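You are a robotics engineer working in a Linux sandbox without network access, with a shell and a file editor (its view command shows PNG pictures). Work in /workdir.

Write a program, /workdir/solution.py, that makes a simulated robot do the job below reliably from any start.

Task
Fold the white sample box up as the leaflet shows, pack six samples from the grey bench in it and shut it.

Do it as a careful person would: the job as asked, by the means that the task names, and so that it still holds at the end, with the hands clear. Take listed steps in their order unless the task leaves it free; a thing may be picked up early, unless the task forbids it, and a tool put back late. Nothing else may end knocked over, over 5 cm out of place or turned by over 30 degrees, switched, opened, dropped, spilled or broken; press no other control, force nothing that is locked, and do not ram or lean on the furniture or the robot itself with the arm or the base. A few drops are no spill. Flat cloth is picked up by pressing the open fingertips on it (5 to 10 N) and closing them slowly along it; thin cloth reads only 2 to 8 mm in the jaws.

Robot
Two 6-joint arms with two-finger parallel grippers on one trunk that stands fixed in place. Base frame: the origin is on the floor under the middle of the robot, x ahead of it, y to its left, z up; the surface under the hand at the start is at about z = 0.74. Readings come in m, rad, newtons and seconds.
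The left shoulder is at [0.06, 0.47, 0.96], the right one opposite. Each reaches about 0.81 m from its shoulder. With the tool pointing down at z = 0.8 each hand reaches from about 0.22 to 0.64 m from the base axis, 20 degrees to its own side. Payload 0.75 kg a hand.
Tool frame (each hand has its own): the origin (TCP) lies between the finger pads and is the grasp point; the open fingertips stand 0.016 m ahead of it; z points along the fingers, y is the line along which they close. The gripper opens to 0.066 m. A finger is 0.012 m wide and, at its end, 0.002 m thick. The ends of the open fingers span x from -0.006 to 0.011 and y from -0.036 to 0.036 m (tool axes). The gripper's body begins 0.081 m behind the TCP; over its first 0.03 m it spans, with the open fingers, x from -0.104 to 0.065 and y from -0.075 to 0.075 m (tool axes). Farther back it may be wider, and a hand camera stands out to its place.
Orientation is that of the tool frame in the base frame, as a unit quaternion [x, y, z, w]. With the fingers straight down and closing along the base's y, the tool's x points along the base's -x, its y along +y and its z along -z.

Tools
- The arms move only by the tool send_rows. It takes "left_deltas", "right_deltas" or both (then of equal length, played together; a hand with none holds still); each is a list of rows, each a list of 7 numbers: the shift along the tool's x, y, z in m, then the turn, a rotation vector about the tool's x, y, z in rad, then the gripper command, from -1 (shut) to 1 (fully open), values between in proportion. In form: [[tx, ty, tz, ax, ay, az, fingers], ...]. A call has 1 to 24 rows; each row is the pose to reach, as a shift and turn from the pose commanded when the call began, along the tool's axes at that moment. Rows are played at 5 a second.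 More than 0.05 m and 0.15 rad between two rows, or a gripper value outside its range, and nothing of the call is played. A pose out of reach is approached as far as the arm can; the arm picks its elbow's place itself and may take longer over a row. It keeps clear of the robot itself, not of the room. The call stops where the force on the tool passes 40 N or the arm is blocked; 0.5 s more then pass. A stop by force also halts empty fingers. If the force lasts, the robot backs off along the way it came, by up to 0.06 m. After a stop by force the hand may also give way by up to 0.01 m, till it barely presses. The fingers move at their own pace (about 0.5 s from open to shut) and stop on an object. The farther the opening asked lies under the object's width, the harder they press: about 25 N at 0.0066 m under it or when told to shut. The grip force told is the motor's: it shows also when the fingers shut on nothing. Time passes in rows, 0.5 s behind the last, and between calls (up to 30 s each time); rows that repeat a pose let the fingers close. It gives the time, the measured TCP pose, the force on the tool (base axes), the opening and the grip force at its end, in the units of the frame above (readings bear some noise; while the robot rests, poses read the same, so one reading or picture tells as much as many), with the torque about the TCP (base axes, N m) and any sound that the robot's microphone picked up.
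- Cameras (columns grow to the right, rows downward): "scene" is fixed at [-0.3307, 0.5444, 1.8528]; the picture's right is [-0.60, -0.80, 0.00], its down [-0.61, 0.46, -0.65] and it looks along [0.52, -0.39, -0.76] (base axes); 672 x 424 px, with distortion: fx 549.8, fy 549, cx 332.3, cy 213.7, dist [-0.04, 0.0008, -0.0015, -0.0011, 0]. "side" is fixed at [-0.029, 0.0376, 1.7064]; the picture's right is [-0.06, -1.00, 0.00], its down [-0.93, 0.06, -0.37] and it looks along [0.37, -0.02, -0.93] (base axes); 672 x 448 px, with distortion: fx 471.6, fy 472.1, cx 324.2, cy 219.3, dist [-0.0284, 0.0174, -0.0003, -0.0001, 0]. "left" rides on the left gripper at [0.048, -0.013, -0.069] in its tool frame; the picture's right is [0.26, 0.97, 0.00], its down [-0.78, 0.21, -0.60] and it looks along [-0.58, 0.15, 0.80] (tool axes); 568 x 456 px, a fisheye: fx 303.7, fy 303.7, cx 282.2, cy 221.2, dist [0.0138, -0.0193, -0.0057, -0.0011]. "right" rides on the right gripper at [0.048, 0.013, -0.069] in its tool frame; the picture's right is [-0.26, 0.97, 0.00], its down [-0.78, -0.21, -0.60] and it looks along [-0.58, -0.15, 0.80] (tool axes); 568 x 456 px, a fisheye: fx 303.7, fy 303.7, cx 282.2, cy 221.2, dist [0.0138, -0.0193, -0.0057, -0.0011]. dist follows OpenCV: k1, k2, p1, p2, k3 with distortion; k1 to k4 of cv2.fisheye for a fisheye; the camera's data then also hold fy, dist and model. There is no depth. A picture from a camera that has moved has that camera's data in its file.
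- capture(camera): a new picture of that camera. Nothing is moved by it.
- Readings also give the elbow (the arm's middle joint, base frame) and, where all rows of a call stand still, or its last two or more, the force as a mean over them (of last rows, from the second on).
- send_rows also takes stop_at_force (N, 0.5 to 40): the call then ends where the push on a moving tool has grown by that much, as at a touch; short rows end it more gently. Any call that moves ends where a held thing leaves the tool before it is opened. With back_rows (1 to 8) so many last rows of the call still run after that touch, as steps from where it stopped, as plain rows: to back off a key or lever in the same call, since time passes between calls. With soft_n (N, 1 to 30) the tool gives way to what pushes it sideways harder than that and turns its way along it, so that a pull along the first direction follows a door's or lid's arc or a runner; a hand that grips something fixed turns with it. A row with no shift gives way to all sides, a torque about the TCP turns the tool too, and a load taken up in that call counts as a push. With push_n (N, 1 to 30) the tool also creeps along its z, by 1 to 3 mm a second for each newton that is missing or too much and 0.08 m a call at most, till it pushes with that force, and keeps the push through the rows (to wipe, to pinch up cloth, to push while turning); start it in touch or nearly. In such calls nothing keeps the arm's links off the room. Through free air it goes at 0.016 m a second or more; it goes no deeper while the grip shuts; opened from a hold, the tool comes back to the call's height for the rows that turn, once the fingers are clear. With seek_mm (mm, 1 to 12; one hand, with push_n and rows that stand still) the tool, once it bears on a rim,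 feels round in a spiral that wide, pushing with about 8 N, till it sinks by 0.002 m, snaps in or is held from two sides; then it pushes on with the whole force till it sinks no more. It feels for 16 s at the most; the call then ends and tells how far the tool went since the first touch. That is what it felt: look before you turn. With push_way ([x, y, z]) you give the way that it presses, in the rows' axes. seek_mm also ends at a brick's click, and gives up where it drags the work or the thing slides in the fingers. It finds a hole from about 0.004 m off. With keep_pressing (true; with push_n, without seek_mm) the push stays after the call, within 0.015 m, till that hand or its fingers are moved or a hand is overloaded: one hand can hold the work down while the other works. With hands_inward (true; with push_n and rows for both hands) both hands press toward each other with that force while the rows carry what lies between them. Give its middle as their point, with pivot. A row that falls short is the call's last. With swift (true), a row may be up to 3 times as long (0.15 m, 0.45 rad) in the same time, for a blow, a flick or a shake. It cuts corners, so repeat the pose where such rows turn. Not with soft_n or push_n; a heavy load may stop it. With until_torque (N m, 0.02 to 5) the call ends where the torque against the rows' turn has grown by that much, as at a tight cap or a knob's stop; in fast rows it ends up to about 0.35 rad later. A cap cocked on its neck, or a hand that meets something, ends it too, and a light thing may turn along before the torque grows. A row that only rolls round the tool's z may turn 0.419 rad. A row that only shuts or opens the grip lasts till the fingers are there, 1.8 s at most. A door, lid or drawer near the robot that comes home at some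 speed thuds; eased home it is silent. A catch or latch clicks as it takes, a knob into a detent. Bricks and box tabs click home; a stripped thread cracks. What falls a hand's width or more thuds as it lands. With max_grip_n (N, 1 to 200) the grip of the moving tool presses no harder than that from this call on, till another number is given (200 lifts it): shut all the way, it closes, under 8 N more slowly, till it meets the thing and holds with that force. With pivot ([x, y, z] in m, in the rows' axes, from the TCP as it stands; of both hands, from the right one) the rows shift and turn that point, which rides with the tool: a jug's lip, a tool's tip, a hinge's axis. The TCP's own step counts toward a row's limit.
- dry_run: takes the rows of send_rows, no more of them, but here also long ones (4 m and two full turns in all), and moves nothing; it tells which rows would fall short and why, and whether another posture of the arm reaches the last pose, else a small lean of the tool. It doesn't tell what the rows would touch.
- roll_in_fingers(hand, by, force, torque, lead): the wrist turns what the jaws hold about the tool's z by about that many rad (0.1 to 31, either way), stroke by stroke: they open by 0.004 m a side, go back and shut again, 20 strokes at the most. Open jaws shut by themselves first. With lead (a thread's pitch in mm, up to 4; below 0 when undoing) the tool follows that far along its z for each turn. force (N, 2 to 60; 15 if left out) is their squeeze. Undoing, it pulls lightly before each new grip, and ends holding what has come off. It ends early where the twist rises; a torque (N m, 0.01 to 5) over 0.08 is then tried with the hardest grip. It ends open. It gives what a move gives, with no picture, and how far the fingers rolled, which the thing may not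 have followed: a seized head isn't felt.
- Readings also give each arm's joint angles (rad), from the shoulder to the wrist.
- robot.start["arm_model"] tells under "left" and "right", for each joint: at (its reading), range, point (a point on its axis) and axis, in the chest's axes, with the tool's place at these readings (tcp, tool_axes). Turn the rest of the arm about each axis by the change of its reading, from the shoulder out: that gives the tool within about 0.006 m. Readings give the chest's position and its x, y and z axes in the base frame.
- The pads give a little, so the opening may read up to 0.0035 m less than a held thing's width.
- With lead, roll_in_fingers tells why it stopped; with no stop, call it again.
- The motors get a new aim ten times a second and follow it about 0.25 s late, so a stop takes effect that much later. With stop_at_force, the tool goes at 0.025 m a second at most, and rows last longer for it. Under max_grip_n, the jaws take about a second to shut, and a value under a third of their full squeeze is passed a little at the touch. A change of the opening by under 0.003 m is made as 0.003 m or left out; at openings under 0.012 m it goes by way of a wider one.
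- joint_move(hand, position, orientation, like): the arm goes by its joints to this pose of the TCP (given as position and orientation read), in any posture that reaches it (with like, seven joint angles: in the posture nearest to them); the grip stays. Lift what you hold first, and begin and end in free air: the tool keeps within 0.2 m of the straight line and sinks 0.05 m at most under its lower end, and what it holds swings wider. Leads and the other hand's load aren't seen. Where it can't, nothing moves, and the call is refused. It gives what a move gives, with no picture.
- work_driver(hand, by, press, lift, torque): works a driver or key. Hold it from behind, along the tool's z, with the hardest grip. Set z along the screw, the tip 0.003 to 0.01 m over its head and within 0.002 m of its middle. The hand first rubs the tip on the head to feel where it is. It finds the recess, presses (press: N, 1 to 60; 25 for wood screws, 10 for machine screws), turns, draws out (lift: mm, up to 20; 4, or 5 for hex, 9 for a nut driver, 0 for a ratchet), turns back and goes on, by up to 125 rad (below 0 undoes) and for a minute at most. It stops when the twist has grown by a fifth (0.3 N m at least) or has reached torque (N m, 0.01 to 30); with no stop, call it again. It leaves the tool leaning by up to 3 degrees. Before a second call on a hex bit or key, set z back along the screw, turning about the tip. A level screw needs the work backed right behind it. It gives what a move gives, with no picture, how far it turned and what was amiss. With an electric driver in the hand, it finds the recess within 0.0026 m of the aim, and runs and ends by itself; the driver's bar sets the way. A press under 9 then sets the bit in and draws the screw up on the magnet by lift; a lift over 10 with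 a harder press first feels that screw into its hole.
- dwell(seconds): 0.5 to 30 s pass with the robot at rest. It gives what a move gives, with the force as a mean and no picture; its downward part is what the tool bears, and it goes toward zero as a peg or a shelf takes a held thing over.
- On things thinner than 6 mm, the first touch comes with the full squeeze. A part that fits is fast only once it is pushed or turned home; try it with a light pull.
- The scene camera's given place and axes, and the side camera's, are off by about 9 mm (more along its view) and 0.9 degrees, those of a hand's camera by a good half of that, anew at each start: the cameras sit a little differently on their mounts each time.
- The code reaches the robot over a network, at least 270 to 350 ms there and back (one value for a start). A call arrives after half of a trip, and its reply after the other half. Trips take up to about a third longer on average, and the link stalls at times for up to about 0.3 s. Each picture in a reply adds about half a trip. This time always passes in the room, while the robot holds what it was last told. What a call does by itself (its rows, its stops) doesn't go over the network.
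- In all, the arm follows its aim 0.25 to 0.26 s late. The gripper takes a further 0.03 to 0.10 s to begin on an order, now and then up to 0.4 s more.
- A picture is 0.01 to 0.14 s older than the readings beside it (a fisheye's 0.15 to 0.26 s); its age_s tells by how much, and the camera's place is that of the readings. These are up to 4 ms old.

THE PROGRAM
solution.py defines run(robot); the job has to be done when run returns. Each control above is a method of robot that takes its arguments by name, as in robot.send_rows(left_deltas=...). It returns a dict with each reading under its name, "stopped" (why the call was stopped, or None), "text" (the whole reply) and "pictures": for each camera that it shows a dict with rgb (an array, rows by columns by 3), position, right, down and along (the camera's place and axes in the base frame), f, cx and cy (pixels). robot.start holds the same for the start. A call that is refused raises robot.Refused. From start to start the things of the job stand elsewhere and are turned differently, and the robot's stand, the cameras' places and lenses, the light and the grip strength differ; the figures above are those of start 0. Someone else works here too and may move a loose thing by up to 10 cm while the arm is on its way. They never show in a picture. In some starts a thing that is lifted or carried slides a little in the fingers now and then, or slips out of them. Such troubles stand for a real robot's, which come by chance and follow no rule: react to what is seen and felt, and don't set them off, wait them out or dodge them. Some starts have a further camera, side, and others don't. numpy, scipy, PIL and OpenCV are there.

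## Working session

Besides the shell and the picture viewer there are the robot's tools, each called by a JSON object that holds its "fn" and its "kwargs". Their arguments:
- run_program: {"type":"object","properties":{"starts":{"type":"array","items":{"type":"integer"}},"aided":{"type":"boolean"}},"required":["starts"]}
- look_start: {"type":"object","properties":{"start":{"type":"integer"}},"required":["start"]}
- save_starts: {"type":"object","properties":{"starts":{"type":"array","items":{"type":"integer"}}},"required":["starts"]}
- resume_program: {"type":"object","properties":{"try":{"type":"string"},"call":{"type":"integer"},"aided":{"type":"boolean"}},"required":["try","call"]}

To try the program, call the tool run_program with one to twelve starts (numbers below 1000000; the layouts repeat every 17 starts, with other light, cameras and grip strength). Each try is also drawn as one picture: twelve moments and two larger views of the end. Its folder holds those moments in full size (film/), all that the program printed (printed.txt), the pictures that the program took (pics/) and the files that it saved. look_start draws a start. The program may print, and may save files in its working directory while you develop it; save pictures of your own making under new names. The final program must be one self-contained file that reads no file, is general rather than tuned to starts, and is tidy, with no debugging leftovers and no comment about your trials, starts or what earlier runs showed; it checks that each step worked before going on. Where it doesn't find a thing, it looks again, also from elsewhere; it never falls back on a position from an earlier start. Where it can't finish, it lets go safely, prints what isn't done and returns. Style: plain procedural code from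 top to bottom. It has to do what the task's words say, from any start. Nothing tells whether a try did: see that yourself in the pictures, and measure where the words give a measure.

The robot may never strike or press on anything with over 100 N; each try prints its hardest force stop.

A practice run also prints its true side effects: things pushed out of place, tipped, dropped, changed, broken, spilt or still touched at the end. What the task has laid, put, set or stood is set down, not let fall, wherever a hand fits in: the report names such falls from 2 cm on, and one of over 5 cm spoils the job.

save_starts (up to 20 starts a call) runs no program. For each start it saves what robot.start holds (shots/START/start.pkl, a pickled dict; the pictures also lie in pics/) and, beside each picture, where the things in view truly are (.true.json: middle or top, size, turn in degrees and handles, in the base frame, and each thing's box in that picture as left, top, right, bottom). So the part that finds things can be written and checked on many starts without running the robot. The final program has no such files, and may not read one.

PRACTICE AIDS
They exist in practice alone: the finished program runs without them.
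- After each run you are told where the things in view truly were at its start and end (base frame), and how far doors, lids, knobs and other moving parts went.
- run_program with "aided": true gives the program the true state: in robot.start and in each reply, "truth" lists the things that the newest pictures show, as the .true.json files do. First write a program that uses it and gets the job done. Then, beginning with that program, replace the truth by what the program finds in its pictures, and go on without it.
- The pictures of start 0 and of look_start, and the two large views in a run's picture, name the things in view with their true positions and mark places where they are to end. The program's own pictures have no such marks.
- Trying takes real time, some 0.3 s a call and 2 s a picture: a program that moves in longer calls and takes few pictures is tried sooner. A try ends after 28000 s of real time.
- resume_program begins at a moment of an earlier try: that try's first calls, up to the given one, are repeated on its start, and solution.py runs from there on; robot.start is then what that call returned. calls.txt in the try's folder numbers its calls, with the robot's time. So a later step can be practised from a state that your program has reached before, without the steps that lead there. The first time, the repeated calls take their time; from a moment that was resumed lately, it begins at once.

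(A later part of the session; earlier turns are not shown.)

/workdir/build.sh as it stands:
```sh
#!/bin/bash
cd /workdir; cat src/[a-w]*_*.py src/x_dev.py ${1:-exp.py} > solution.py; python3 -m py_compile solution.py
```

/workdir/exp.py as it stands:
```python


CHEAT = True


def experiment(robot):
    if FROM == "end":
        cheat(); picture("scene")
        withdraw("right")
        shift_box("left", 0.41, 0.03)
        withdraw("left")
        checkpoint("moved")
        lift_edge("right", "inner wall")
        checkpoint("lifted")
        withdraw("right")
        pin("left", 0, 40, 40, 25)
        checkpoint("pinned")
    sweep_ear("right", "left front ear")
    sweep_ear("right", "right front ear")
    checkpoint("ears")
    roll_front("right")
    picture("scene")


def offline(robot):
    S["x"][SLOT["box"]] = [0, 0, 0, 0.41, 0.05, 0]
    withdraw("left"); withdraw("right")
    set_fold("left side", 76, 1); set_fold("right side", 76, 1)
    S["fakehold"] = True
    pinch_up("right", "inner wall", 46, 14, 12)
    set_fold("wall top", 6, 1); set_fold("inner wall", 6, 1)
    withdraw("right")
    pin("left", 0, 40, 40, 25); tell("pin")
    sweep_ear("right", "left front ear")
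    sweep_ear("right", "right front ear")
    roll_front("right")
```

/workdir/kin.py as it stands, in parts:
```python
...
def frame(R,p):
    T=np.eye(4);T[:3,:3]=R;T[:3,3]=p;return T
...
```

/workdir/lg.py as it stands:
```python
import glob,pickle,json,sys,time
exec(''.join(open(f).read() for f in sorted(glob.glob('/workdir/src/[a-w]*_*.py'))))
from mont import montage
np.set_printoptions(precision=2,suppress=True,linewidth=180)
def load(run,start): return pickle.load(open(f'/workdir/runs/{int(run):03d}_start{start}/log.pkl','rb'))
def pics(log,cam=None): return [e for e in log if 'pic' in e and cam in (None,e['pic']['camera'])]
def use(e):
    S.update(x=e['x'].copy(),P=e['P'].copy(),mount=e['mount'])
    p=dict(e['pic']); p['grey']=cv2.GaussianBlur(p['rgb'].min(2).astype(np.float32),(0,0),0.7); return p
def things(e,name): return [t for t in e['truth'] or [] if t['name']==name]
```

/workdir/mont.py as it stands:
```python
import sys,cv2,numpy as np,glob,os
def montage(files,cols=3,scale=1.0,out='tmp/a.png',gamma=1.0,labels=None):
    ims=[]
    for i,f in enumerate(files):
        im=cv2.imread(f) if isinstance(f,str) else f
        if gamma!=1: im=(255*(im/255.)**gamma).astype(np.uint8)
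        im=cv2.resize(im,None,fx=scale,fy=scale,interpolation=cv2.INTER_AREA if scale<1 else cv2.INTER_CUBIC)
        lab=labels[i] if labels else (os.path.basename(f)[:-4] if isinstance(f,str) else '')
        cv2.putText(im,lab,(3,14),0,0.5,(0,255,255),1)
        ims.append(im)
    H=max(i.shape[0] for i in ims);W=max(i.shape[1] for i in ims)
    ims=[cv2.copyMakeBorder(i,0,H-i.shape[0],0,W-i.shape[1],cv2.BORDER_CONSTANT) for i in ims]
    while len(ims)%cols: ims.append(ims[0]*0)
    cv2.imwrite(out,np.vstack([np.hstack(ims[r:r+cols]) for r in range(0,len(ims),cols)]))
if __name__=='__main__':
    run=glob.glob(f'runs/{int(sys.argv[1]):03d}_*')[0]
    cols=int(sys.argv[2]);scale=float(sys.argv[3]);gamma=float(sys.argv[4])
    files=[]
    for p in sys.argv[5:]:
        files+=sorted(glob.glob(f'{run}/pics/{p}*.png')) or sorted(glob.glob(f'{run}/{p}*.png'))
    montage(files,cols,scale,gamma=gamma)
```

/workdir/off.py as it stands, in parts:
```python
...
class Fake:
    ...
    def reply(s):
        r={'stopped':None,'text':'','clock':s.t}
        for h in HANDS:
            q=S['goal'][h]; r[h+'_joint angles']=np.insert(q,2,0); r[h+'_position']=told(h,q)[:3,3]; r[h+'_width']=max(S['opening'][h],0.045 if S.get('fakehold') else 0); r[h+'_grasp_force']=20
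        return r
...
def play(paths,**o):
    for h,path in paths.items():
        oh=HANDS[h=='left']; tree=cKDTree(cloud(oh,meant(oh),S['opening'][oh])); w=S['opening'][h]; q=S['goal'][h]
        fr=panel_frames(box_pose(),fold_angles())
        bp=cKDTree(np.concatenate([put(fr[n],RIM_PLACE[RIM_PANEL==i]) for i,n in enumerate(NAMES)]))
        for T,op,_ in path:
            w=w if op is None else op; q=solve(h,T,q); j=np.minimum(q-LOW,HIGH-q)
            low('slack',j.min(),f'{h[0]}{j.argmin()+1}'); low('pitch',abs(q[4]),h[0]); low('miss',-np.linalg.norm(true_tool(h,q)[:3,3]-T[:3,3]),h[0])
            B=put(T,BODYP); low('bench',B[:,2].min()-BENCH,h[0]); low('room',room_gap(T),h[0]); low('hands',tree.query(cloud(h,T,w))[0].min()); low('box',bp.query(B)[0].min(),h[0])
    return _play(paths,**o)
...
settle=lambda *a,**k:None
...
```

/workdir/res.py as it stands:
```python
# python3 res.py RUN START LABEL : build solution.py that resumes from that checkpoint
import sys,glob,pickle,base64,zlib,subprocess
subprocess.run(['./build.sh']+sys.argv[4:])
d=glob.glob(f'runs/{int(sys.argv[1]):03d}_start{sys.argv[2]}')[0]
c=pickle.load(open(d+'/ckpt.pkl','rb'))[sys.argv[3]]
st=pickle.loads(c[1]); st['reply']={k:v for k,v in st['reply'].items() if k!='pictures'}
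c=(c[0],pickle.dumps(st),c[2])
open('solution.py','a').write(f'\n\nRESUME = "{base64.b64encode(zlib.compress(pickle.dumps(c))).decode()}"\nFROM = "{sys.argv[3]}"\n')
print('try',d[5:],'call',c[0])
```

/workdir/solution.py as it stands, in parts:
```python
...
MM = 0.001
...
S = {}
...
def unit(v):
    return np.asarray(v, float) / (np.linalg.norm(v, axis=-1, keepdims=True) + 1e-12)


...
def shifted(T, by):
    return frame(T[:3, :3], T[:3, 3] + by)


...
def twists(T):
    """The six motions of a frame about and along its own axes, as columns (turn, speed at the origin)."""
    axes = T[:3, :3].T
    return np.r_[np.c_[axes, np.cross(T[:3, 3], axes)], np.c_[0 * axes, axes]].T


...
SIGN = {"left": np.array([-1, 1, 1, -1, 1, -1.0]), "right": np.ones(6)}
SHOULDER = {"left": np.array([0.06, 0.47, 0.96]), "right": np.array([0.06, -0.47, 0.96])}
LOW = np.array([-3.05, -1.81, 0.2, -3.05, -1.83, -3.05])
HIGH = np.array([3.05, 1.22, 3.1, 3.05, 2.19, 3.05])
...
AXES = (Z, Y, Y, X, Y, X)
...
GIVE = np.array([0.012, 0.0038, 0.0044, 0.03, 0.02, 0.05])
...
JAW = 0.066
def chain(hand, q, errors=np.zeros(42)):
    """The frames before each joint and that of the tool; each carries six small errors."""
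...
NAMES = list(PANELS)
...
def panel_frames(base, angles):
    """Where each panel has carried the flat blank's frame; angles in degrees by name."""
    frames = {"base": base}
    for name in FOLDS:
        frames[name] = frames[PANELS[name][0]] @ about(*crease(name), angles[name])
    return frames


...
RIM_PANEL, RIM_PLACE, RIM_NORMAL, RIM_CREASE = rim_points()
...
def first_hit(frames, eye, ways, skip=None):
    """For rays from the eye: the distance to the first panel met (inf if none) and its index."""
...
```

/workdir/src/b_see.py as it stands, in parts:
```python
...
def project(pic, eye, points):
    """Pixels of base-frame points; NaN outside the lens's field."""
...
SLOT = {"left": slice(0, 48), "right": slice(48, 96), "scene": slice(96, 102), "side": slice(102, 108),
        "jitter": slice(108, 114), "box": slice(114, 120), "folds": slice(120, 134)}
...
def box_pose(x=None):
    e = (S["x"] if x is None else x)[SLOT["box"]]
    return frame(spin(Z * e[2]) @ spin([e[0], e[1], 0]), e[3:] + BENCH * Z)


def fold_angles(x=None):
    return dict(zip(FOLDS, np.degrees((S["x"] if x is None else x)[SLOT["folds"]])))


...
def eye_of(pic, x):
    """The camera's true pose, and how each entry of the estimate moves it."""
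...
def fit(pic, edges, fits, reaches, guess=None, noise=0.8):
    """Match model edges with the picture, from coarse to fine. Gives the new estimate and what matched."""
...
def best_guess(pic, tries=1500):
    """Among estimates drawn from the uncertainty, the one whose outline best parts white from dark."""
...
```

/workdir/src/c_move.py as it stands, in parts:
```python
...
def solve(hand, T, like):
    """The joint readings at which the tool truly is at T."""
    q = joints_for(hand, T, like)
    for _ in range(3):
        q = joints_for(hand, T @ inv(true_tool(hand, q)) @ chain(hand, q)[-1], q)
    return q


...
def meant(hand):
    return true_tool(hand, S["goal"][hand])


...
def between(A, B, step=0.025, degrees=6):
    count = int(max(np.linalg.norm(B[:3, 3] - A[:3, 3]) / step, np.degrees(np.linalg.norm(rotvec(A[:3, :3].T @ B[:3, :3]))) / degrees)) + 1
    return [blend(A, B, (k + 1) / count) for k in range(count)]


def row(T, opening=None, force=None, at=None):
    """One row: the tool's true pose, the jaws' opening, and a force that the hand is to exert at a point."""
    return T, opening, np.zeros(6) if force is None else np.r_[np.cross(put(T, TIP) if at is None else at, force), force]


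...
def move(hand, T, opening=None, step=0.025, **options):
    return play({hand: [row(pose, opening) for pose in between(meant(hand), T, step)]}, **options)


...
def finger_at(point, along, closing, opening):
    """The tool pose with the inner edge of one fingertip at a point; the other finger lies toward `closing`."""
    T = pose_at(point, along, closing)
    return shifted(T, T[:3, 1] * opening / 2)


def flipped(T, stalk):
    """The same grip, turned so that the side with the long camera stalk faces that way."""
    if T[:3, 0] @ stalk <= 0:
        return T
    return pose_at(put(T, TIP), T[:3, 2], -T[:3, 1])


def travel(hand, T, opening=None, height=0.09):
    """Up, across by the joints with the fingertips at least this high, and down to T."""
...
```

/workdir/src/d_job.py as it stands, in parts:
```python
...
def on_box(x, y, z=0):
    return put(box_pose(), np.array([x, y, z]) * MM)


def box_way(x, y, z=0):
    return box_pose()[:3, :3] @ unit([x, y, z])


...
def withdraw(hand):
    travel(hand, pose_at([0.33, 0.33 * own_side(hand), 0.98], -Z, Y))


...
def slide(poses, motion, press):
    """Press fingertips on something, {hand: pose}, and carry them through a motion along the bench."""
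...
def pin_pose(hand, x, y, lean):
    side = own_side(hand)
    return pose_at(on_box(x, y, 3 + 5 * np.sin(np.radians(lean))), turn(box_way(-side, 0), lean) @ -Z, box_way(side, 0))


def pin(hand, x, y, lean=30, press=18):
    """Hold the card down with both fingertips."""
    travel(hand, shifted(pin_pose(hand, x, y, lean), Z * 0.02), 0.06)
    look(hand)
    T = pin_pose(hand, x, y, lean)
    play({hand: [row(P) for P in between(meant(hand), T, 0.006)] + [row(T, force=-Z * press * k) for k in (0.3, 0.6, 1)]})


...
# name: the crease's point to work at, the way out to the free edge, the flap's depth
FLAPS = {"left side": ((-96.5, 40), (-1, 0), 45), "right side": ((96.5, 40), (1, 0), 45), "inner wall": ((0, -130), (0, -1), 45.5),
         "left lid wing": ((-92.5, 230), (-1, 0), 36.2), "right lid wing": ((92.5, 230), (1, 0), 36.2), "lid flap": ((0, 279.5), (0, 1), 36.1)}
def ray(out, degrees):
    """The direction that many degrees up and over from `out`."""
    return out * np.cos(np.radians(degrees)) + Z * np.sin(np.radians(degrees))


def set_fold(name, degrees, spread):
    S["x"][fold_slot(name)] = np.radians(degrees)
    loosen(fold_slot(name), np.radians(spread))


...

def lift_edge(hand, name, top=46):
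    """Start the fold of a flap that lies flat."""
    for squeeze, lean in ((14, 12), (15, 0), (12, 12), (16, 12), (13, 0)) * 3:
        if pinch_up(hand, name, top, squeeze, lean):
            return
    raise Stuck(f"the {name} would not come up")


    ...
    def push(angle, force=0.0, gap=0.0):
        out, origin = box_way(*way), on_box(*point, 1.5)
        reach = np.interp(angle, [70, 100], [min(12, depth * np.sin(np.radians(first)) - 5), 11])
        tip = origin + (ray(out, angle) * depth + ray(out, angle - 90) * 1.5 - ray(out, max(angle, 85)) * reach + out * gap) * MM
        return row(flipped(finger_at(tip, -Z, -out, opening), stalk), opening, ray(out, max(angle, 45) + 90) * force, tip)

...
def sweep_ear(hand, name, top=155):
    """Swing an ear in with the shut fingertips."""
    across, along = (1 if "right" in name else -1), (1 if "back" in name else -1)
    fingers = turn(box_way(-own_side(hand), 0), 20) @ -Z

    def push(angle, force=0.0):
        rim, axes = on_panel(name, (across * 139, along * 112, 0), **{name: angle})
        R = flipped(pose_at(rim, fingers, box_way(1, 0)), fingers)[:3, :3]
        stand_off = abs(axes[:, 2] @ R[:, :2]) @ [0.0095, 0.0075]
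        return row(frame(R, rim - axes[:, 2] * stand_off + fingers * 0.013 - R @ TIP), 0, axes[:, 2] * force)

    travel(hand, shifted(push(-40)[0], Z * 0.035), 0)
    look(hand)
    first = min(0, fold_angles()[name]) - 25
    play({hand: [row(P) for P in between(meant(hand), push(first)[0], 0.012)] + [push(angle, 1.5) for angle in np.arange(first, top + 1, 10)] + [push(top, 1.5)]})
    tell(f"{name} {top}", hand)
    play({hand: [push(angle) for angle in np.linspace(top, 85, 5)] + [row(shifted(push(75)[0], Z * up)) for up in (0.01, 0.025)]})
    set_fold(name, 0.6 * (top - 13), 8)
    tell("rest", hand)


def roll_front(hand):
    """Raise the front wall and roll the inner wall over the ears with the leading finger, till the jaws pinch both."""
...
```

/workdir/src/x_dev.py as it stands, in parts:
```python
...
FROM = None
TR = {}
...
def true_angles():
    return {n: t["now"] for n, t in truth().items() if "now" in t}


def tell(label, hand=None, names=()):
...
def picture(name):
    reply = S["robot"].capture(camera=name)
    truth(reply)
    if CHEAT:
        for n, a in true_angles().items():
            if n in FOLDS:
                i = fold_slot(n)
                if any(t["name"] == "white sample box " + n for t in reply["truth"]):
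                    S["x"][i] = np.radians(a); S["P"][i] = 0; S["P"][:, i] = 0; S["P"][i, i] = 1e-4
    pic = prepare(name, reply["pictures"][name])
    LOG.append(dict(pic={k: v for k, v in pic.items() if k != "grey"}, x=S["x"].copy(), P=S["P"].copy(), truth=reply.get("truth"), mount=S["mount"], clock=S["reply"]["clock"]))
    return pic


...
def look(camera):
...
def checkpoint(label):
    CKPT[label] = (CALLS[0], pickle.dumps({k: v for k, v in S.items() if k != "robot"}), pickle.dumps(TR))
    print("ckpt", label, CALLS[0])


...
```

View /workdir/start0/pics/000_scene.png

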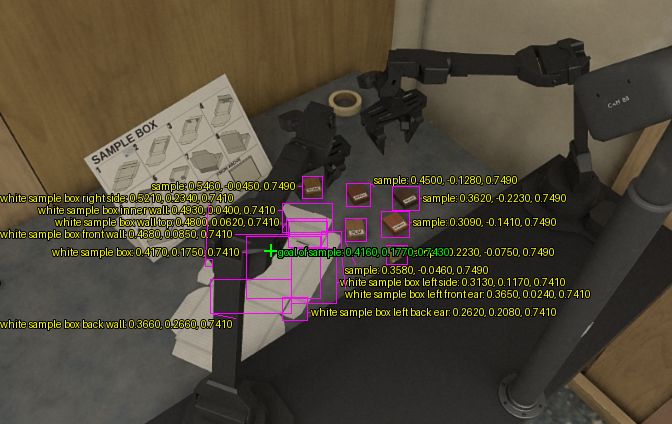

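{"fn": "resume_program", "kwargs": {"try": "024_start7", "call": 135, "aided": true}}

```text
start 7: the program crashed; ended at 432 s after 36 calls; force stops 1, the hardest at 40 N; side effects: none; picture: runs/026_start7/film.png
truly, at the start (base frame, m): white sample box middle [0.389, 0.145, 0.741], turned 8.0 degrees; sample middle [0.488, -0.149, 0.749], turned -88.0 degrees; white sample box inside top [0.389, 0.146, 0.743], turned 8.0 degrees; sample middle [0.519, -0.224, 0.749], turned -82.0 degrees; sample middle [0.422, -0.239, 0.749], turned -78.0 degrees; sample middle [0.321, -0.248, 0.749], turned -67.0 degrees; sample middle [0.405, -0.112, 0.749], turned -96.0 degrees; sample middle [0.318, -0.102, 0.749], turned -119.0 degrees; white sample box front wall middle [0.403, 0.041, 0.741], turned to -0.0 degrees (shut 90.0, open 0.0); white sample box left front ear middle [0.285, 0.023, 0.741], turned to -0.0 degrees (shut 90.0, open 0.0); white sample box wall top middle [0.406, 0.016, 0.741], turned to -0.0 degrees (shut 90.0, open 0.0); white sample box inner wall middle [0.41, -0.01, 0.741], turned to 0.0 degrees (shut 90.0, open 0.0); white sample box left side middle [0.271, 0.129, 0.741], turned to 0.0 degrees (shut 90.0, open 0.0); white sample box right front ear middle [0.521, 0.054, 0.741], turned to -0.0 degrees (shut 90.0, open 0.0); white sample box back wall middle [0.375, 0.248, 0.741], turned to -0.0 degrees (shut 90.0, open 0.0); white sample box right side middle [0.507, 0.16, 0.741], turned to 0.0 degrees (shut 90.0, open 0.0)
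truly, at the end (base frame, m): white sample box middle [0.417, 0.089, 0.742], turned 0.0 degrees; sample middle [0.591, -0.37, 0.749], turned -179.0 degrees; white sample box inside top [0.417, 0.091, 0.743], turned 0.0 degrees; sample middle [0.511, -0.37, 0.749], turned 179.0 degrees; sample middle [0.43, -0.371, 0.749], turned -177.0 degrees; sample middle [0.349, -0.372, 0.749], turned -178.0 degrees; sample middle [0.59, -0.294, 0.749], turned 179.0 degrees; sample middle [0.509, -0.294, 0.749], turned -179.0 degrees; white sample box inner wall middle [0.418, -0.066, 0.745], turned to 9.9 degrees (shut 90.0, open 0.0); white sample box wall top middle [0.418, -0.041, 0.742], turned to 0.2 degrees (shut 90.0, open 0.0); white sample box front wall middle [0.418, -0.015, 0.742], turned to -0.3 degrees (shut 90.0, open 0.0); white sample box right front ear middle [0.522, -0.016, 0.763], turned to -5.3 degrees (shut 90.0, open 0.0); white sample box left front ear middle [0.305, -0.016, 0.762], turned to -24.8 degrees (shut 90.0, open 0.0); white sample box left side middle [0.316, 0.089, 0.764], turned to 79.5 degrees (shut 90.0, open 0.0); white sample box right side middle [0.518, 0.09, 0.764], turned to 77.3 degrees (shut 90.0, open 0.0); white sample box left lid wing middle [0.306, 0.295, 0.742], turned to 0.0 degrees (shut 90.0, open 0.0)
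truly, parts that move: white sample box front wall turns from 90 (shut) to 0 (open) degrees: -0 at the start, -0.3 to 0.1 on the way, -0.3 at the end; white sample box left front ear turns from 90 (shut) to 0 (open) degrees: -0 at the start, -24.9 to -0 on the way, -24.8 at the end; white sample box wall top turns from 90 (shut) to 0 (open) degrees: -0 at the start, -0.9 to 10.6 on the way, 0.2 at the end; white sample box inner wall turns from 90 (shut) to 0 (open) degrees: 0 at the start, -0.1 to 27.7 on the way, 9.9 at the end; white sample box left side turns from 90 (shut) to 0 (open) degrees: 0 at the start, 0 to 79.9 on the way, 79.5 at the end; white sample box right front ear turns from 90 (shut) to 0 (open) degrees: -0 at the start, -5.3 to -0 on the way, -5.3 at the end; white sample box back wall turns from 90 (shut) to 0 (open) degrees: -0 at the start, -0 to -0 on the way, -0 at the end; white sample box right side turns from 90 (shut) to 0 (open) degrees: 0 at the start, 0 to 77.5 on the way, 77.3 at the end
   look left err -0,-3,-0.6 
   look left err -2,-6,-0.2 
   look left err -1,-6,-0.1 
ckpt moved 147
   look right err 1,-6,-0.3 
400s pinch 25: box 414,41,0 ls=80 lfe=-25 lbe?=-25 wt=11 iw=11 rs=77 rbe?=-5 rfe=-5 |r -1,-149,9 lag -0.7,-4.9,-3.3 w51.7 g12 F-6,-15,29
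   ## stopped in row 10 (right hand): the force on the tool passed its limit at 40 N (the readings are from after the stop); the commanded pose is now the measured one
403s pinch 46: box 416,46,1 ls=80 lfe=-25 lbe?=-25 iw=6 rs=77 rbe?=-5 rfe=-5 |r 1,-145,19 lag 0.0,0.0,0.0 w59.6 g0 F8,10,4
   look right err 2,-5,-1.0 
424s pinch 25: box 417,49,0 ls=80 lfe=-25 lbe?=-25 wt=7 iw=18 rs=77 rbe?=-5 rfe=-5 |r -2,-146,9 lag -1.8,-1.5,-2.5 w47.4 g14 F-10,-15,24
   ## right hand out of reach, approached as far as the arm can: row 10 (row 10: joint 2 at its end (1 is at the shoulder); short by 0.005 m and 0.052 rad)
427s pinch 46: box 420,55,0 ls=80 lfe=-25 lbe?=-25 wt=10 iw=28 rs=77 rbe?=-5 rfe=-5 |r 1,-139,14 lag 0.0,0.0,0.0 w44.4 g15 F6,3,21
   ## right hand out of reach, approached as far as the arm can: row 3 (row 3: joint 2 at its end (1 is at the shoulder); short by 0.01 m and 0.0 rad)
   look right err 0,-49,0.0 
ckpt end 171
Traceback (most recent call last):
  File "solution.py", line 1190, in run
    experiment(robot)
    ~~~~~~~~~~^^^^^^^
  File "solution.py", line 1219, in experiment
    lift_edge("right", "inner wall")
    ~~~~~~~~~^^^^^^^^^^^^^^^^^^^^^^^
  File "solution.py", line 960, in lift_edge
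    if pinch_up(hand, name, top, squeeze, lean):
       ~~~~~~~~^^^^^^^^^^^^^^^^^^^^^^^^^^^^^^^^
  File "solution.py", line 936, in pinch_up
    look(hand)
    ~~~~^^^^^^
  File "solution.py", line 1150, in look
    raise RuntimeError("look error")
RuntimeError: look error
```

```bash
cd /workdir
cat > ov.py <<'E'
# python3 ov.py RUN START idx... : model overlay (estimate after the look) on logged pictures
from lg import *
def draw(p,x,gamma=0.7,scale=1):
    im=(255*(p['rgb'][...,::-1]/255.)**gamma).astype(np.uint8).copy()
    eye=eye_of(p,x)[0]; fr=panel_frames(box_pose(x),fold_angles(x))
    T=np.array([fr[n] for n in NAMES])[RIM_PANEL]
    pts=np.einsum('nij,nj->ni',T[:,:3,:3],RIM_PLACE)+T[:,:3,3]
    d=pts-eye[:3,3]; vis=first_hit(fr,eye[:3,3],unit(d))[0]>np.linalg.norm(d,axis=1)-0.004
    for q,c,v in zip(project(p,eye,pts),RIM_CREASE,vis):
        if v and np.isfinite(q).all(): cv2.circle(im,tuple(np.round(q).astype(int).tolist()),1,(255,0,0) if c else (0,0,255),-1)
    return im
if __name__=='__main__':
    L=pics(load(sys.argv[1],sys.argv[2])); print(len(L),[e['pic']['camera'][0] for e in L])
    ims=[];lab=[]
    for i in map(int,sys.argv[3:]):
        p=use(L[i]); r=fit(p,box_edges,card_step,(12,8,5,3,3),best_guess(p))
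        print(i,r['good'].sum(),len(r['good']),r['x'][SLOT['box']][3:5]*1000,things(L[i],'white sample box')[0]['centre'] if things(L[i],'white sample box') else '')
        ims.append(draw(p,r['x'])); lab.append(str(i))
    montage(ims,2,1.0,labels=lab)
E
python3 ov.py 26 7 1 2 3 4
```

```text
7 ['s', 'l', 'l', 'l', 'r', 'r', 'r']
1 63 149 [391.59 106.1 ] [0.392, 0.109, 0.742]
2 62 149 [411.1   39.83] [0.413, 0.046, 0.742]
3 63 150 [412.9   36.51] [0.414, 0.043, 0.742]
4 52 85 [415.02  37.3 ] [0.414, 0.043, 0.742]
```

View /workdir/tmp/a.png

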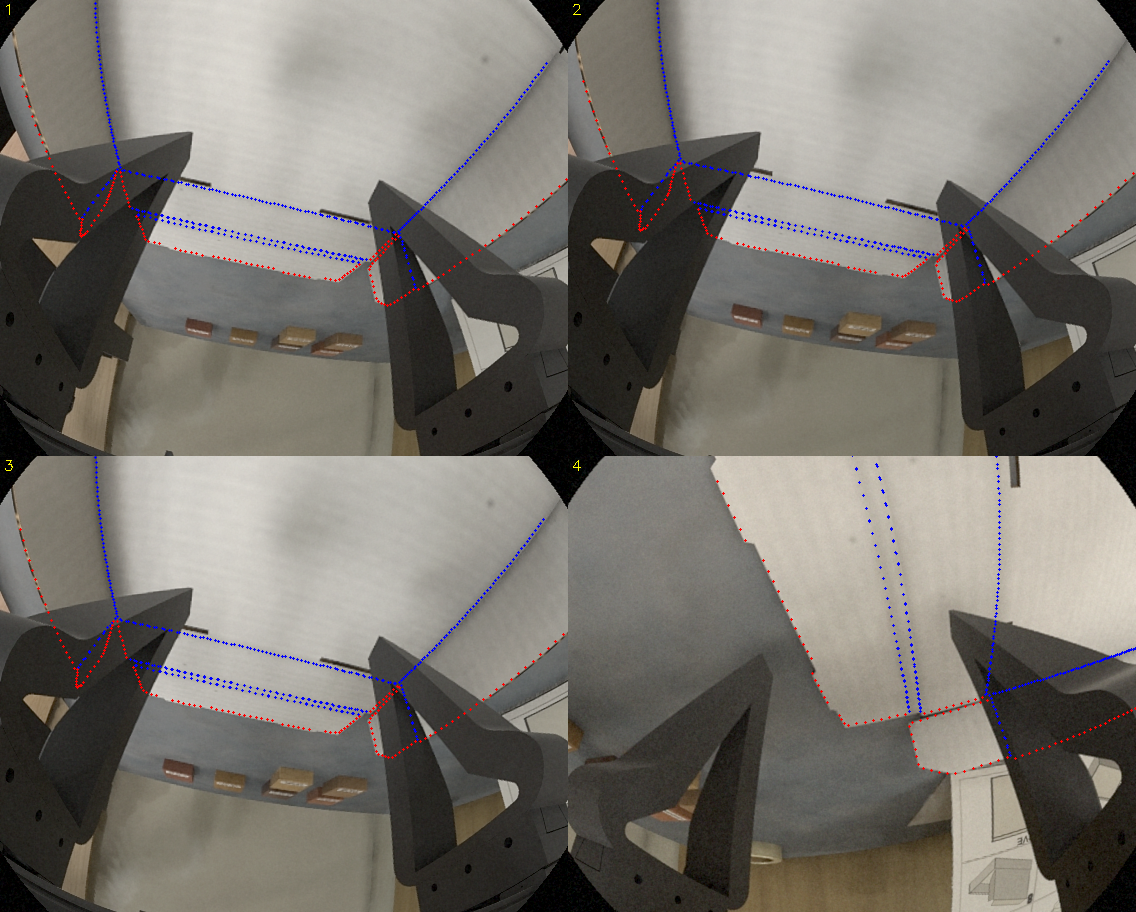

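```bash
cd /workdir; python3 - <<'E'
s=open('src/x_dev.py').read()
s=s.replace('''    if CHEAT:
        for n, a''','''    if CHEAT:
        b = TR.get("base")
        if b and any(t["name"] == "white sample box" for t in reply["truth"]):
            e = S["x"][SLOT["box"]]
            if abs(e[3:5] - b["centre"][:2]).max() > 0.0012 or abs(np.degrees(e[2]) - b["yaw"]) > 0.8:
                e[2:5] = np.radians(b["yaw"]), *b["centre"][:2]
            i = np.arange(116, 119)
            S["P"][i] = 0; S["P"][:, i] = 0; S["P"][i, i] = np.square([0.005, 0.0005, 0.0005])
        for n, a''')
open('src/x_dev.py','w').write(s)
s=open('src/d_job.py').read()
s=s.replace('''"inner wall": ((0, -130), (0, -1), 45.5),''','''"front wall": ((0, -81.5), (0, -1), 94),''')
s=s.replace('''def lift_edge(hand''','''def rub_up(hand, name, top, push, lean=10):
    """Press one fingertip on the flap's edge and carry it upward."""
    point, way, depth = FLAPS[name]
    opening = 0.045

    def rub(angle, gap=0.0, lift=0.0, force=0.0, down=0.0):
        out = box_way(*way)
        tip = on_box(*point, 1.5 + lift) + (ray(out, angle) * depth + ray(out, angle - 90) * 1.2 + out * gap) * MM
        T = flipped(finger_at(tip, ray(out, 270 - lean), -out, opening), tip - SHOULDER[hand] + 0.3 * X)
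        return row(T, opening, -ray(out, angle) * force + ray(out, angle + 90) * min(angle / 12, 1) * 0.22 / (depth * MM) * (force > 0) - Z * down, tip)

    travel(hand, *rub(0, 4, 30)[:2], height=0.06)
    look(hand)
    hover = rub(0, 3, 5)[0]
    move(hand, hover, step=0.01)
    settle(hand, hover)
    play({hand: [rub(0, 3, 2), rub(0, 3), rub(0, 3, down=4), rub(0, 3, down=4)] + [rub(0, 0, 0, push * k, 3) for k in (0.3, 0.6, 1, 1)]})
    tell("at edge", hand)
    for first, last in ((0, 10), (10, 20), (20, top)):
        play({hand: [rub(angle, force=push) for angle in np.linspace(first, last, 6)[1:]]})
        tell(f"rub {last}", hand)
    play({hand: [rub(top, force=push / 2), rub(top / 2, 3), rub(top / 3, 8), rub(top / 3, 10, 20)]})
    tell("rest", hand)


def lift_edge(hand''')
open('src/d_job.py','w').write(s)
s=open('exp.py').read()
a=s.index('def experiment'); 
s=s[:a]+'''def experiment(robot):
    if FROM == "end":
        withdraw("right")
        for _ in range(2):
            picture("scene")
            travel("left", shifted(pin_pose("left", 0, 90, 20), Z * 0.03), JAW)
            d = np.r_[[0.41, -0.055] - on_box(0, 0)[:2], 0]
            if np.linalg.norm(d) < 0.015: break
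            slide({"left": pin_pose("left", 0, 90, 20)}, frame(p=d + unit(d) * 0.008), 12)
            tell("slid", "left")
        picture("scene")
        pin("left", 0, 20, 40, 25)
        tell("pinned", "left")
        checkpoint("pinned")
    if FROM in ("end", "pinned"):
        sweep_ear("right", "left front ear")
        sweep_ear("right", "right front ear")
        checkpoint("ears")
    rub_up("right", "front wall", 35, 10)
    checkpoint("rubbed")
    picture("right")
    if true_angles()["front wall"] > 5:
        roll_front("right")
    picture("scene")


def offline(robot):
    S["x"][SLOT["box"]] = [0, 0, 0, 0.41, -0.055, 0]
    withdraw("left"); withdraw("right")
    set_fold("left side", 76, 1); set_fold("right side", 76, 1)
    pin("left", 0, 20, 40, 25); tell("pin")
    sweep_ear("right", "left front ear")
    sweep_ear("right", "right front ear")
    rub_up("right", "front wall", 35, 10)
    set_fold("front wall", 13, 1)
    roll_front("right")
'''
open('exp.py','w').write(s)
s=open('off.py').read()
s=s.replace("for T,op,_ in path:\n            w=w if op is None else op; q=solve(h,T,q); j=np.minimum(q-LOW,HIGH-q)","for T,op,wr in path:\n            w=w if op is None else op; q=solve(h,T,q); qq=q+GIVE*SIGN[h]*[wr@twists(F)[:,:3]@ax for F,ax in zip(chain(h,q),AXES)]; j=np.minimum(qq-LOW,HIGH-qq)")
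open('off.py','w').write(s)
E
python3 off.py; python3 res.py 24 7 end
```

```text
  12 pin          slack 0.26l2 pitch 0.57l miss -0l bench 24l room 136l hands 139 box 25l
  22 left front ear 155 slack 0.74r2 pitch 0.38r miss -0r bench 83r room 24r hands 46 box 64r
  24 rest         slack 0.74r2 pitch 0.52r miss -0r bench 95r room 72r hands 47 box 71r
  33 right front ear 155 slack 0.34r2 pitch 0.61r miss -0r bench 83r room 44r hands 46 box 64r
  35 rest         slack 0.41r2 pitch 0.85r miss -0r bench 95r room 80r hands 47 box 71r
  43 at edge      slack 0.54r2 pitch 0.66r miss -0r bench 74r room 99r hands 74 box 66r
  45 rub 10       slack 0.65r2 pitch 0.67r miss -0r bench 78r room 127r hands 100 box 69r
  47 rub 20       slack 0.69r2 pitch 0.71r miss -0r bench 94r room 133r hands 94 box 79r
  49 rub 35       slack 0.71r2 pitch 0.76r miss -0r bench 111r room 143r hands 82 box 87r
  51 rest         slack 0.69r2 pitch 0.70r miss -0r bench 93r room 134r hands 82 box 85r
  57 scooped      slack 0.59r2 pitch 0.78r miss -0r bench 21r room 149r hands 107 box 60r
  62 front up     slack 0.68r2 pitch 0.70r miss -0r bench 54r room 142r hands 92 box 74r
  63 roll 60      slack 0.68r2 pitch 0.66r miss -0r bench 99r room 142r hands 60 box 76r
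  65 roll 90      slack 0.63r2 pitch 0.66r miss -0r bench 101r room 140r hands 33 box 64r
  67 roll 120     slack 0.56r2 pitch 0.72r miss -0r bench 104r room 139r hands 14 box 55r
  69 roll 150     slack 0.50r2 pitch 0.85r miss -0r bench 94r room 134r hands 8 box 43r
  71 roll 180     slack 0.47r2 pitch 0.93r miss -0r bench 81r room 126r hands 13 box 30r
  73 pinch        slack 0.46r2 pitch 0.94r miss -0r bench 81r room 126r hands 23 box 30r
  74 down         slack 0.43r2 pitch 0.94r miss -0r bench 81r room 126r hands 23 box 30r
  76 open         slack 0.46r2 pitch 0.93r miss -0r bench 81r room 126r hands 23 box 30r
  78 rest         slack 0.50r2 pitch 0.96r miss -0r bench 93r room 133r hands 8 box 42r
try 024_start7 call 135
```

```bash
cd /workdir; sed -i 's/pin("left", 0, 20, 40, 25)/pin("left", 0, 45, 40, 25)/' exp.py; python3 res.py 24 7 end
```

```text
try 024_start7 call 135
```

{"fn": "resume_program", "kwargs": {"try": "024_start7", "call": 135, "aided": true}}

```text
start 7: the program ran to its end; ended at 426 s after 35 calls; force stops 0; side effects: sample box is still touched; picture: runs/027_start7/film.png
truly, at the start (base frame, m): white sample box middle [0.389, 0.145, 0.741], turned 8.0 degrees; sample middle [0.488, -0.149, 0.749], turned -88.0 degrees; white sample box inside top [0.389, 0.146, 0.743], turned 8.0 degrees; sample middle [0.519, -0.224, 0.749], turned -82.0 degrees; sample middle [0.422, -0.239, 0.749], turned -78.0 degrees; sample middle [0.321, -0.248, 0.749], turned -67.0 degrees; sample middle [0.405, -0.112, 0.749], turned -96.0 degrees; sample middle [0.318, -0.102, 0.749], turned -119.0 degrees; white sample box front wall middle [0.403, 0.041, 0.741], turned to -0.0 degrees (shut 90.0, open 0.0); white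 sample box left front ear middle [0.285, 0.023, 0.741], turned to -0.0 degrees (shut 90.0, open 0.0); white sample box wall top middle [0.406, 0.016, 0.741], turned to -0.0 degrees (shut 90.0, open 0.0); white sample box inner wall middle [0.41, -0.01, 0.741], turned to 0.0 degrees (shut 90.0, open 0.0); white sample box left side middle [0.271, 0.129, 0.741], turned to 0.0 degrees (shut 90.0, open 0.0); white sample box right front ear middle [0.521, 0.054, 0.741], turned to -0.0 degrees (shut 90.0, open 0.0); white sample box back wall middle [0.375, 0.248, 0.741], turned to -0.0 degrees (shut 90.0, open 0.0); white sample box right side middle [0.507, 0.16, 0.741], turned to 0.0 degrees (shut 90.0, open 0.0)
truly, at the end (base frame, m): white sample box middle [0.414, -0.055, 0.741], turned -5.0 degrees; sample middle [0.591, -0.37, 0.749], turned -179.0 degrees; white sample box inside top [0.415, -0.053, 0.743], turned -5.0 degrees; sample middle [0.511, -0.37, 0.749], turned 179.0 degrees; sample middle [0.43, -0.371, 0.749], turned -177.0 degrees; sample middle [0.349, -0.372, 0.749], turned -178.0 degrees; sample middle [0.59, -0.294, 0.749], turned 179.0 degrees; sample middle [0.509, -0.294, 0.749], turned -179.0 degrees; white sample box inner wall middle [0.401, -0.209, 0.746], turned to -0.4 degrees (shut 90.0, open 0.0); white sample box back wall middle [0.424, 0.049, 0.741], turned to 0.0 degrees (shut 90.0, open 0.0); white sample box wall top middle [0.403, -0.184, 0.745], turned to -0.8 degrees (shut 90.0, open 0.0); white sample box front wall middle [0.405, -0.158, 0.743], turned to 4.0 degrees (shut 90.0, open 0.0); white sample box left side middle [0.314, -0.046, 0.764], turned to 78.5 degrees (shut 90.0, open 0.0); white sample box left front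 ear middle [0.334, -0.131, 0.769], turned to 80.8 degrees (shut 90.0, open 0.0); white sample box left back ear middle [0.312, 0.056, 0.761], turned to -24.7 degrees (shut 90.0, open 0.0); white sample box right side middle [0.527, -0.065, 0.756], turned to 41.2 degrees (shut 90.0, open 0.0)
truly, parts that move: white sample box front wall turns from 90 (shut) to 0 (open) degrees: -0 at the start, -0 to 20.8 on the way, 4 at the end; white sample box left front ear turns from 90 (shut) to 0 (open) degrees: -0 at the start, -24.9 to 155.5 on the way, 80.8 at the end; white sample box wall top turns from 90 (shut) to 0 (open) degrees: -0 at the start, -0.8 to 14.9 on the way, -0.8 at the end; white sample box inner wall turns from 90 (shut) to 0 (open) degrees: 0 at the start, -0.4 to 14.7 on the way, -0.4 at the end; white sample box left side turns from 90 (shut) to 0 (open) degrees: 0 at the start, 0 to 79.9 on the way, 78.5 at the end; white sample box right front ear turns from 90 (shut) to 0 (open) degrees: -0 at the start, -5.3 to 24.6 on the way, 24.6 at the end; white sample box back wall turns from 90 (shut) to 0 (open) degrees: -0 at the start, -0 to -0 on the way, 0 at the end; white sample box right side turns from 90 (shut) to 0 (open) degrees: 0 at the start, 0 to 77.6 on the way, 41.2 at the end
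367s slid: box 410,-37,-5 ls=80 lfe?=-25 lbe=-25 rs=77 rbe=-5 rfe?=-5 |l 22,-78,26 lag 3.0,4.0,-3.3 w65.3 g0 F-1,1,-5
374s slid: box 415,-56,-5 ls=80 lfe?=-25 lbe=-25 rs=77 rbe=-5 rfe?=-5 |l 6,69,28 lag 3.8,4.6,-1.8 w65.3 g0 F0,2,-6
   look left err 0,-0,-0.2 lfe0/-25
380s pinned: box 415,-56,-5 ls=80 lfe?=-25 lbe=-25 rs=77 rbe=-5 rfe?=-5 |l 1,48,5 lag 0.6,2.9,-0.9 w60.3 g0 F8,-4,26
ckpt pinned 148
392s left front ear 155: box 415,-56,-5 ls=78 lfe=156 lbe=-25 rs=77 rbe=-5 rfe?=-5 |r -83,-48,36 lag -2.6,0.5,0.4 w0.0 g26 F-3,-7,2
394s rest: box 415,-56,-5 ls=78 lfe=81 lbe=-25 rs=77 rbe=-5 rfe?=-5 |r -76,-93,61 lag -0.3,1.2,-0.4 w0.0 g26 F1,1,-5
   look right err 0,-0,-0.4 lfe85/81
403s right front ear 155: box 415,-56,-5 ls=78 lfe?=81 lbe=-25 rs=78 rbe=-5 rfe=4 |r 85,-50,37 lag 3.8,-1.3,1.1 w0.0 g26 F-9,-8,1
406s rest: box 414,-56,-5 ls=78 lfe?=81 lbe?=-25 iw=1 rs=78 rbe=-5 rfe=4 |r 76,-96,61 lag -0.6,-1.4,-0.8 w0.0 g26 F1,2,-6
ckpt ears 157
418s at edge: box 414,-55,-5 ls=78 lfe=81 lbe?=-25 iw=1 rs=78 rbe?=-5 rfe=4 |r -1,-151,5 lag -0.9,2.2,0.3 w46.5 g6 F-5,-13,-0
420s rub 10: box 414,-55,-5 ls=78 fw=2 lfe=81 lbe?=-25 wt=8 iw=9 rs=67 rbe?=-5 rfe=5 |r -0,-149,18 lag -0.3,2.7,-2.2 w46.0 g4 F-1,-10,-8
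421s rub 20: box 414,-55,-5 ls=78 fw=6 lfe=81 lbe=-25 wt=14 iw=15 rs?=67 rbe?=-5 rfe=11 |r -1,-144,35 lag -0.7,4.5,-1.8 w45.8 g4 F0,-8,-7
423s rub 35: box 414,-55,-5 ls=78 fw=21 lfe=81 lbe=-25 wt=15 iw=15 rs?=67 rbe?=-5 rfe=25 |r -1,-132,56 lag -1.1,4.9,-2.3 w45.5 g3 F0,-9,-4
425s rest: box 414,-55,-5 ls=78 fw=4 lfe=81 lbe=-25 wt=-1 rs=41 rbe?=-5 rfe?=25 |r 0,-161,42 lag 0.3,1.0,-0.7 w44.6 g0 F6,5,-4
ckpt rubbed 168
ckpt end 170
```

```bash
cd /workdir; python3 ov.py 27 7 4 5 6 7; ls runs/027_start7/film
```

```text
9 ['s', 's', 's', 'l', 'r', 'r', 'r', 'r', 's']
4 25 257 [415.14 -56.03] [0.415, -0.056, 0.741]
5 40 228 [415.07 -56.11] [0.415, -0.056, 0.741]
6 41 72 [414.99 -56.02] [0.414, -0.056, 0.741]
7 40 81 [415.27 -55.74] [0.414, -0.055, 0.741]
00_346s.png
01_352s.png
02_352s.png
03_367s.png
04_374s.png
05_374s.png
06_394s.png
07_394s.png
08_415s.png
09_426s.png
10_426s.png
11_426s.png
```

View /workdir/tmp/a.png

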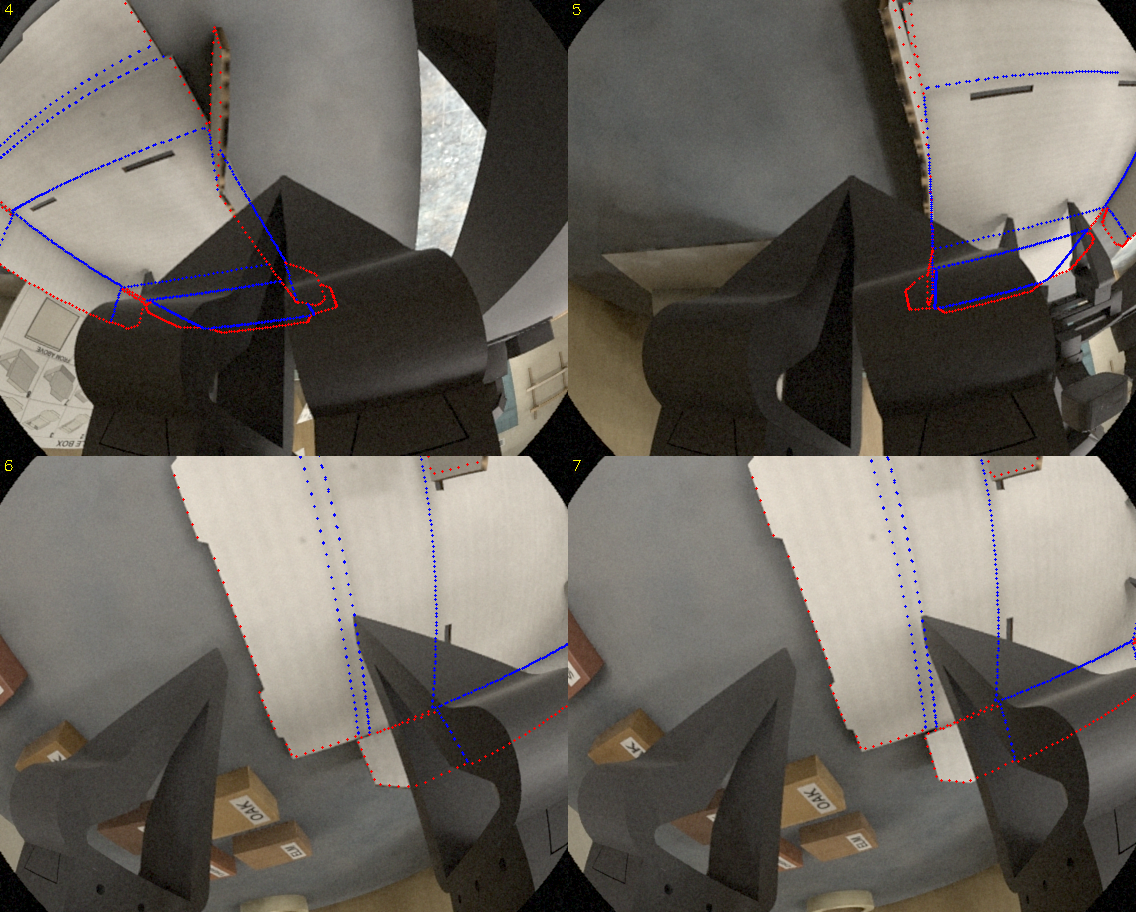

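```bash
cd /workdir; cp exp.py exp_a.py; python3 - <<'E'
s=open('src/d_job.py').read()
s=s.replace('''    play({hand: [row(P) for P in between(meant(hand), push(first)[0], 0.012)] + [push(angle, 1.5) for angle in np.arange(first, top + 1, 10)] + [push(top, 1.5)]})
''','''    play({hand: [row(P) for P in between(meant(hand), push(first)[0], 0.012)]})
    if DEBUG:
        for angle in np.arange(first, 60, 10):
            play({hand: [push(angle, 1.5)]}); tell(f"{angle:.0f}", hand); picture(hand)
        first = 60
    play({hand: [push(angle, 1.5) for angle in np.arange(first, top + 1, 10)] + [push(top, 1.5)]})
''')
open('src/d_job.py','w').write(s)
s=open('exp.py').read()
a=s.index('def experiment'); b=s.index('def offline')
s=s[:a]+'''DEBUG = True
def experiment(robot):
    sweep_ear("right", "right front ear")


'''+s[b:]
open('exp.py','w').write(s)
E
python3 res.py 27 7 pinned
```

```text
try 027_start7 call 148
```

{"fn": "resume_program", "kwargs": {"try": "027_start7", "call": 148, "aided": true}}

```text
start 7: the program ran to its end; ended at 407 s after 25 calls; force stops 0; side effects: sample box is still touched; picture: runs/028_start7/film.png
truly, at the start (base frame, m): white sample box middle [0.389, 0.145, 0.741], turned 8.0 degrees; sample middle [0.488, -0.149, 0.749], turned -88.0 degrees; white sample box inside top [0.389, 0.146, 0.743], turned 8.0 degrees; sample middle [0.519, -0.224, 0.749], turned -82.0 degrees; sample middle [0.422, -0.239, 0.749], turned -78.0 degrees; sample middle [0.321, -0.248, 0.749], turned -67.0 degrees; sample middle [0.405, -0.112, 0.749], turned -96.0 degrees; sample middle [0.318, -0.102, 0.749], turned -119.0 degrees; white sample box front wall middle [0.403, 0.041, 0.741], turned to -0.0 degrees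 (shut 90.0, open 0.0); white sample box left front ear middle [0.285, 0.023, 0.741], turned to -0.0 degrees (shut 90.0, open 0.0); white sample box wall top middle [0.406, 0.016, 0.741], turned to -0.0 degrees (shut 90.0, open 0.0); white sample box inner wall middle [0.41, -0.01, 0.741], turned to 0.0 degrees (shut 90.0, open 0.0); white sample box left side middle [0.271, 0.129, 0.741], turned to 0.0 degrees (shut 90.0, open 0.0); white sample box right front ear middle [0.521, 0.054, 0.741], turned to -0.0 degrees (shut 90.0, open 0.0); white sample box back wall middle [0.375, 0.248, 0.741], turned to -0.0 degrees (shut 90.0, open 0.0); white sample box right side middle [0.507, 0.16, 0.741], turned to 0.0 degrees (shut 90.0, open 0.0)
truly, at the end (base frame, m): white sample box middle [0.404, -0.06, 0.741], turned -10.0 degrees; sample middle [0.591, -0.37, 0.749], turned -179.0 degrees; white sample box inside top [0.405, -0.058, 0.743], turned -10.0 degrees; sample middle [0.511, -0.37, 0.749], turned 179.0 degrees; sample middle [0.43, -0.371, 0.749], turned -177.0 degrees; sample middle [0.349, -0.372, 0.749], turned -178.0 degrees; sample middle [0.59, -0.294, 0.749], turned 179.0 degrees; sample middle [0.509, -0.294, 0.749], turned -179.0 degrees; white sample box right front ear middle [0.485, -0.182, 0.764], turned to 1.3 degrees (shut 90.0, open 0.0); white sample box back wall middle [0.422, 0.043, 0.742], turned to 0.2 degrees (shut 90.0, open 0.0); white sample box front wall middle [0.386, -0.162, 0.741], turned to -0.0 degrees (shut 90.0, open 0.0); white sample box wall top middle [0.382, -0.188, 0.742], turned to 0.7 degrees (shut 90.0, open 0.0); white sample box right side middle [0.504, -0.077, 0.764], turned to 78.6 degrees (shut 90.0,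 open 0.0); white sample box inner wall middle [0.378, -0.213, 0.742], turned to 0.9 degrees (shut 90.0, open 0.0); white sample box left side middle [0.305, -0.042, 0.764], turned to 79.9 degrees (shut 90.0, open 0.0); white sample box right back ear middle [0.524, 0.024, 0.763], turned to -5.3 degrees (shut 90.0, open 0.0)
truly, parts that move: white sample box front wall turns from 90 (shut) to 0 (open) degrees: -0 at the start, -5.8 to 0.1 on the way, -0 at the end; white sample box left front ear turns from 90 (shut) to 0 (open) degrees: -0 at the start, -24.9 to -0 on the way, -24.9 at the end; white sample box wall top turns from 90 (shut) to 0 (open) degrees: -0 at the start, -0 to 1.6 on the way, 0.7 at the end; white sample box inner wall turns from 90 (shut) to 0 (open) degrees: 0 at the start, 0 to 2.7 on the way, 0.9 at the end; white sample box left side turns from 90 (shut) to 0 (open) degrees: 0 at the start, 0 to 80.2 on the way, 79.9 at the end; white sample box right front ear turns from 90 (shut) to 0 (open) degrees: -0 at the start, -5.3 to 15.2 on the way, 1.3 at the end; white sample box back wall turns from 90 (shut) to 0 (open) degrees: -0 at the start, -0 to 1.4 on the way, 0.2 at the end; white sample box right side turns from 90 (shut) to 0 (open) degrees: 0 at the start, 0 to 114.8 on the way, 78.6 at the end
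   look right err 0,-0,-0.5 lfe0/-25
388s -30: box 415,-56,-5 ls=80 lfe?=-25 lbe=-25 rs=77 rbe=-5 rfe=-5 |r 128,-97,21 lag -3.8,-0.5,-4.0 w0.0 g26 F-1,-0,3
389s -20: box 415,-56,-5 ls=80 lfe?=-25 lbe=-25 rs=77 rbe=-5 rfe=-3 |r 123,-100,23 lag -4.1,1.7,-2.7 w0.0 g26 F9,6,-4
390s -10: box 415,-56,-5 ls=80 lfe?=-25 lbe=-25 rs=77 rbe=-5 rfe=2 |r 118,-103,26 lag -3.2,2.5,-1.4 w0.0 g26 F10,6,-4
392s -0: box 415,-56,-5 ls=80 lfe?=-25 lbe=-25 rs=78 rbe=-5 rfe=6 |r 114,-106,28 lag -1.5,1.6,-0.4 w0.0 g26 F12,7,-4
394s 10: box 415,-56,-5 ls=80 lfe?=-25 lbe=-25 rs=82 rbe=-5 rfe=9 |r 109,-107,30 lag -1.8,2.1,-0.2 w0.0 g26 F11,6,-3
395s 20: box 415,-56,-5 ls=80 lfe?=-25 lbe?=-25 rs=90 rbe=-5 rfe=10 |r 101,-108,31 lag -1.9,1.1,-0.2 w0.0 g26 F11,6,-5
397s 30: box 415,-56,-5 ls=80 lfe?=-25 lbe?=-25 rs=98 rbe=-5 rfe=15 |r 92,-109,31 lag 1.5,0.5,-0.9 w0.0 g26 F13,6,-5
398s 40: box 414,-56,-5 t1 ls=80 fw=-3 bw=1 lfe?=-25 lbe?=-25 iw=2 rs=106 rbe=-5 rfe=15 |r 85,-110,32 lag 5.7,-1.9,2.2 w0.0 g26 F14,5,-4
400s 50: box 414,-56,-5 t1 ls=80 fw=-4 bw=1 lfe?=-25 lbe?=-25 wt=1 iw=2 rs=110 rbe=-5 rfe=15 |r 82,-111,32 lag 13.7,-5.3,6.8 w0.0 g26 F13,4,1
401s 60: box 414,-56,-5 t1 ls=80 fw=-5 bw=1 lfe?=-25 lbe?=-25 wt=1 iw=3 rs=112 rbe=-5 rfe=15 |r 80,-110,32 lag 19.4,-8.8,10.6 w0.0 g26 F13,1,1
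405s right front ear 155: box 414,-56,-5 t1 ls=80 fw=-6 bw=1 lfe?=-25 lbe=-25 wt=2 iw?=3 rs=115 rbe=-5 rfe=15 |r 90,-67,30 lag 33.0,-18.3,10.6 w0.0 g26 F1,-10,5
407s rest: box 404,-60,-10 ls=80 lfe?=-25 lbe?=-25 wt=1 iw=1 rs=84 rbe=-5 rfe=1 |r 56,-95,41 lag 2.3,-0.9,-1.9 w0.0 g26 F3,1,-5
ckpt end 173
```

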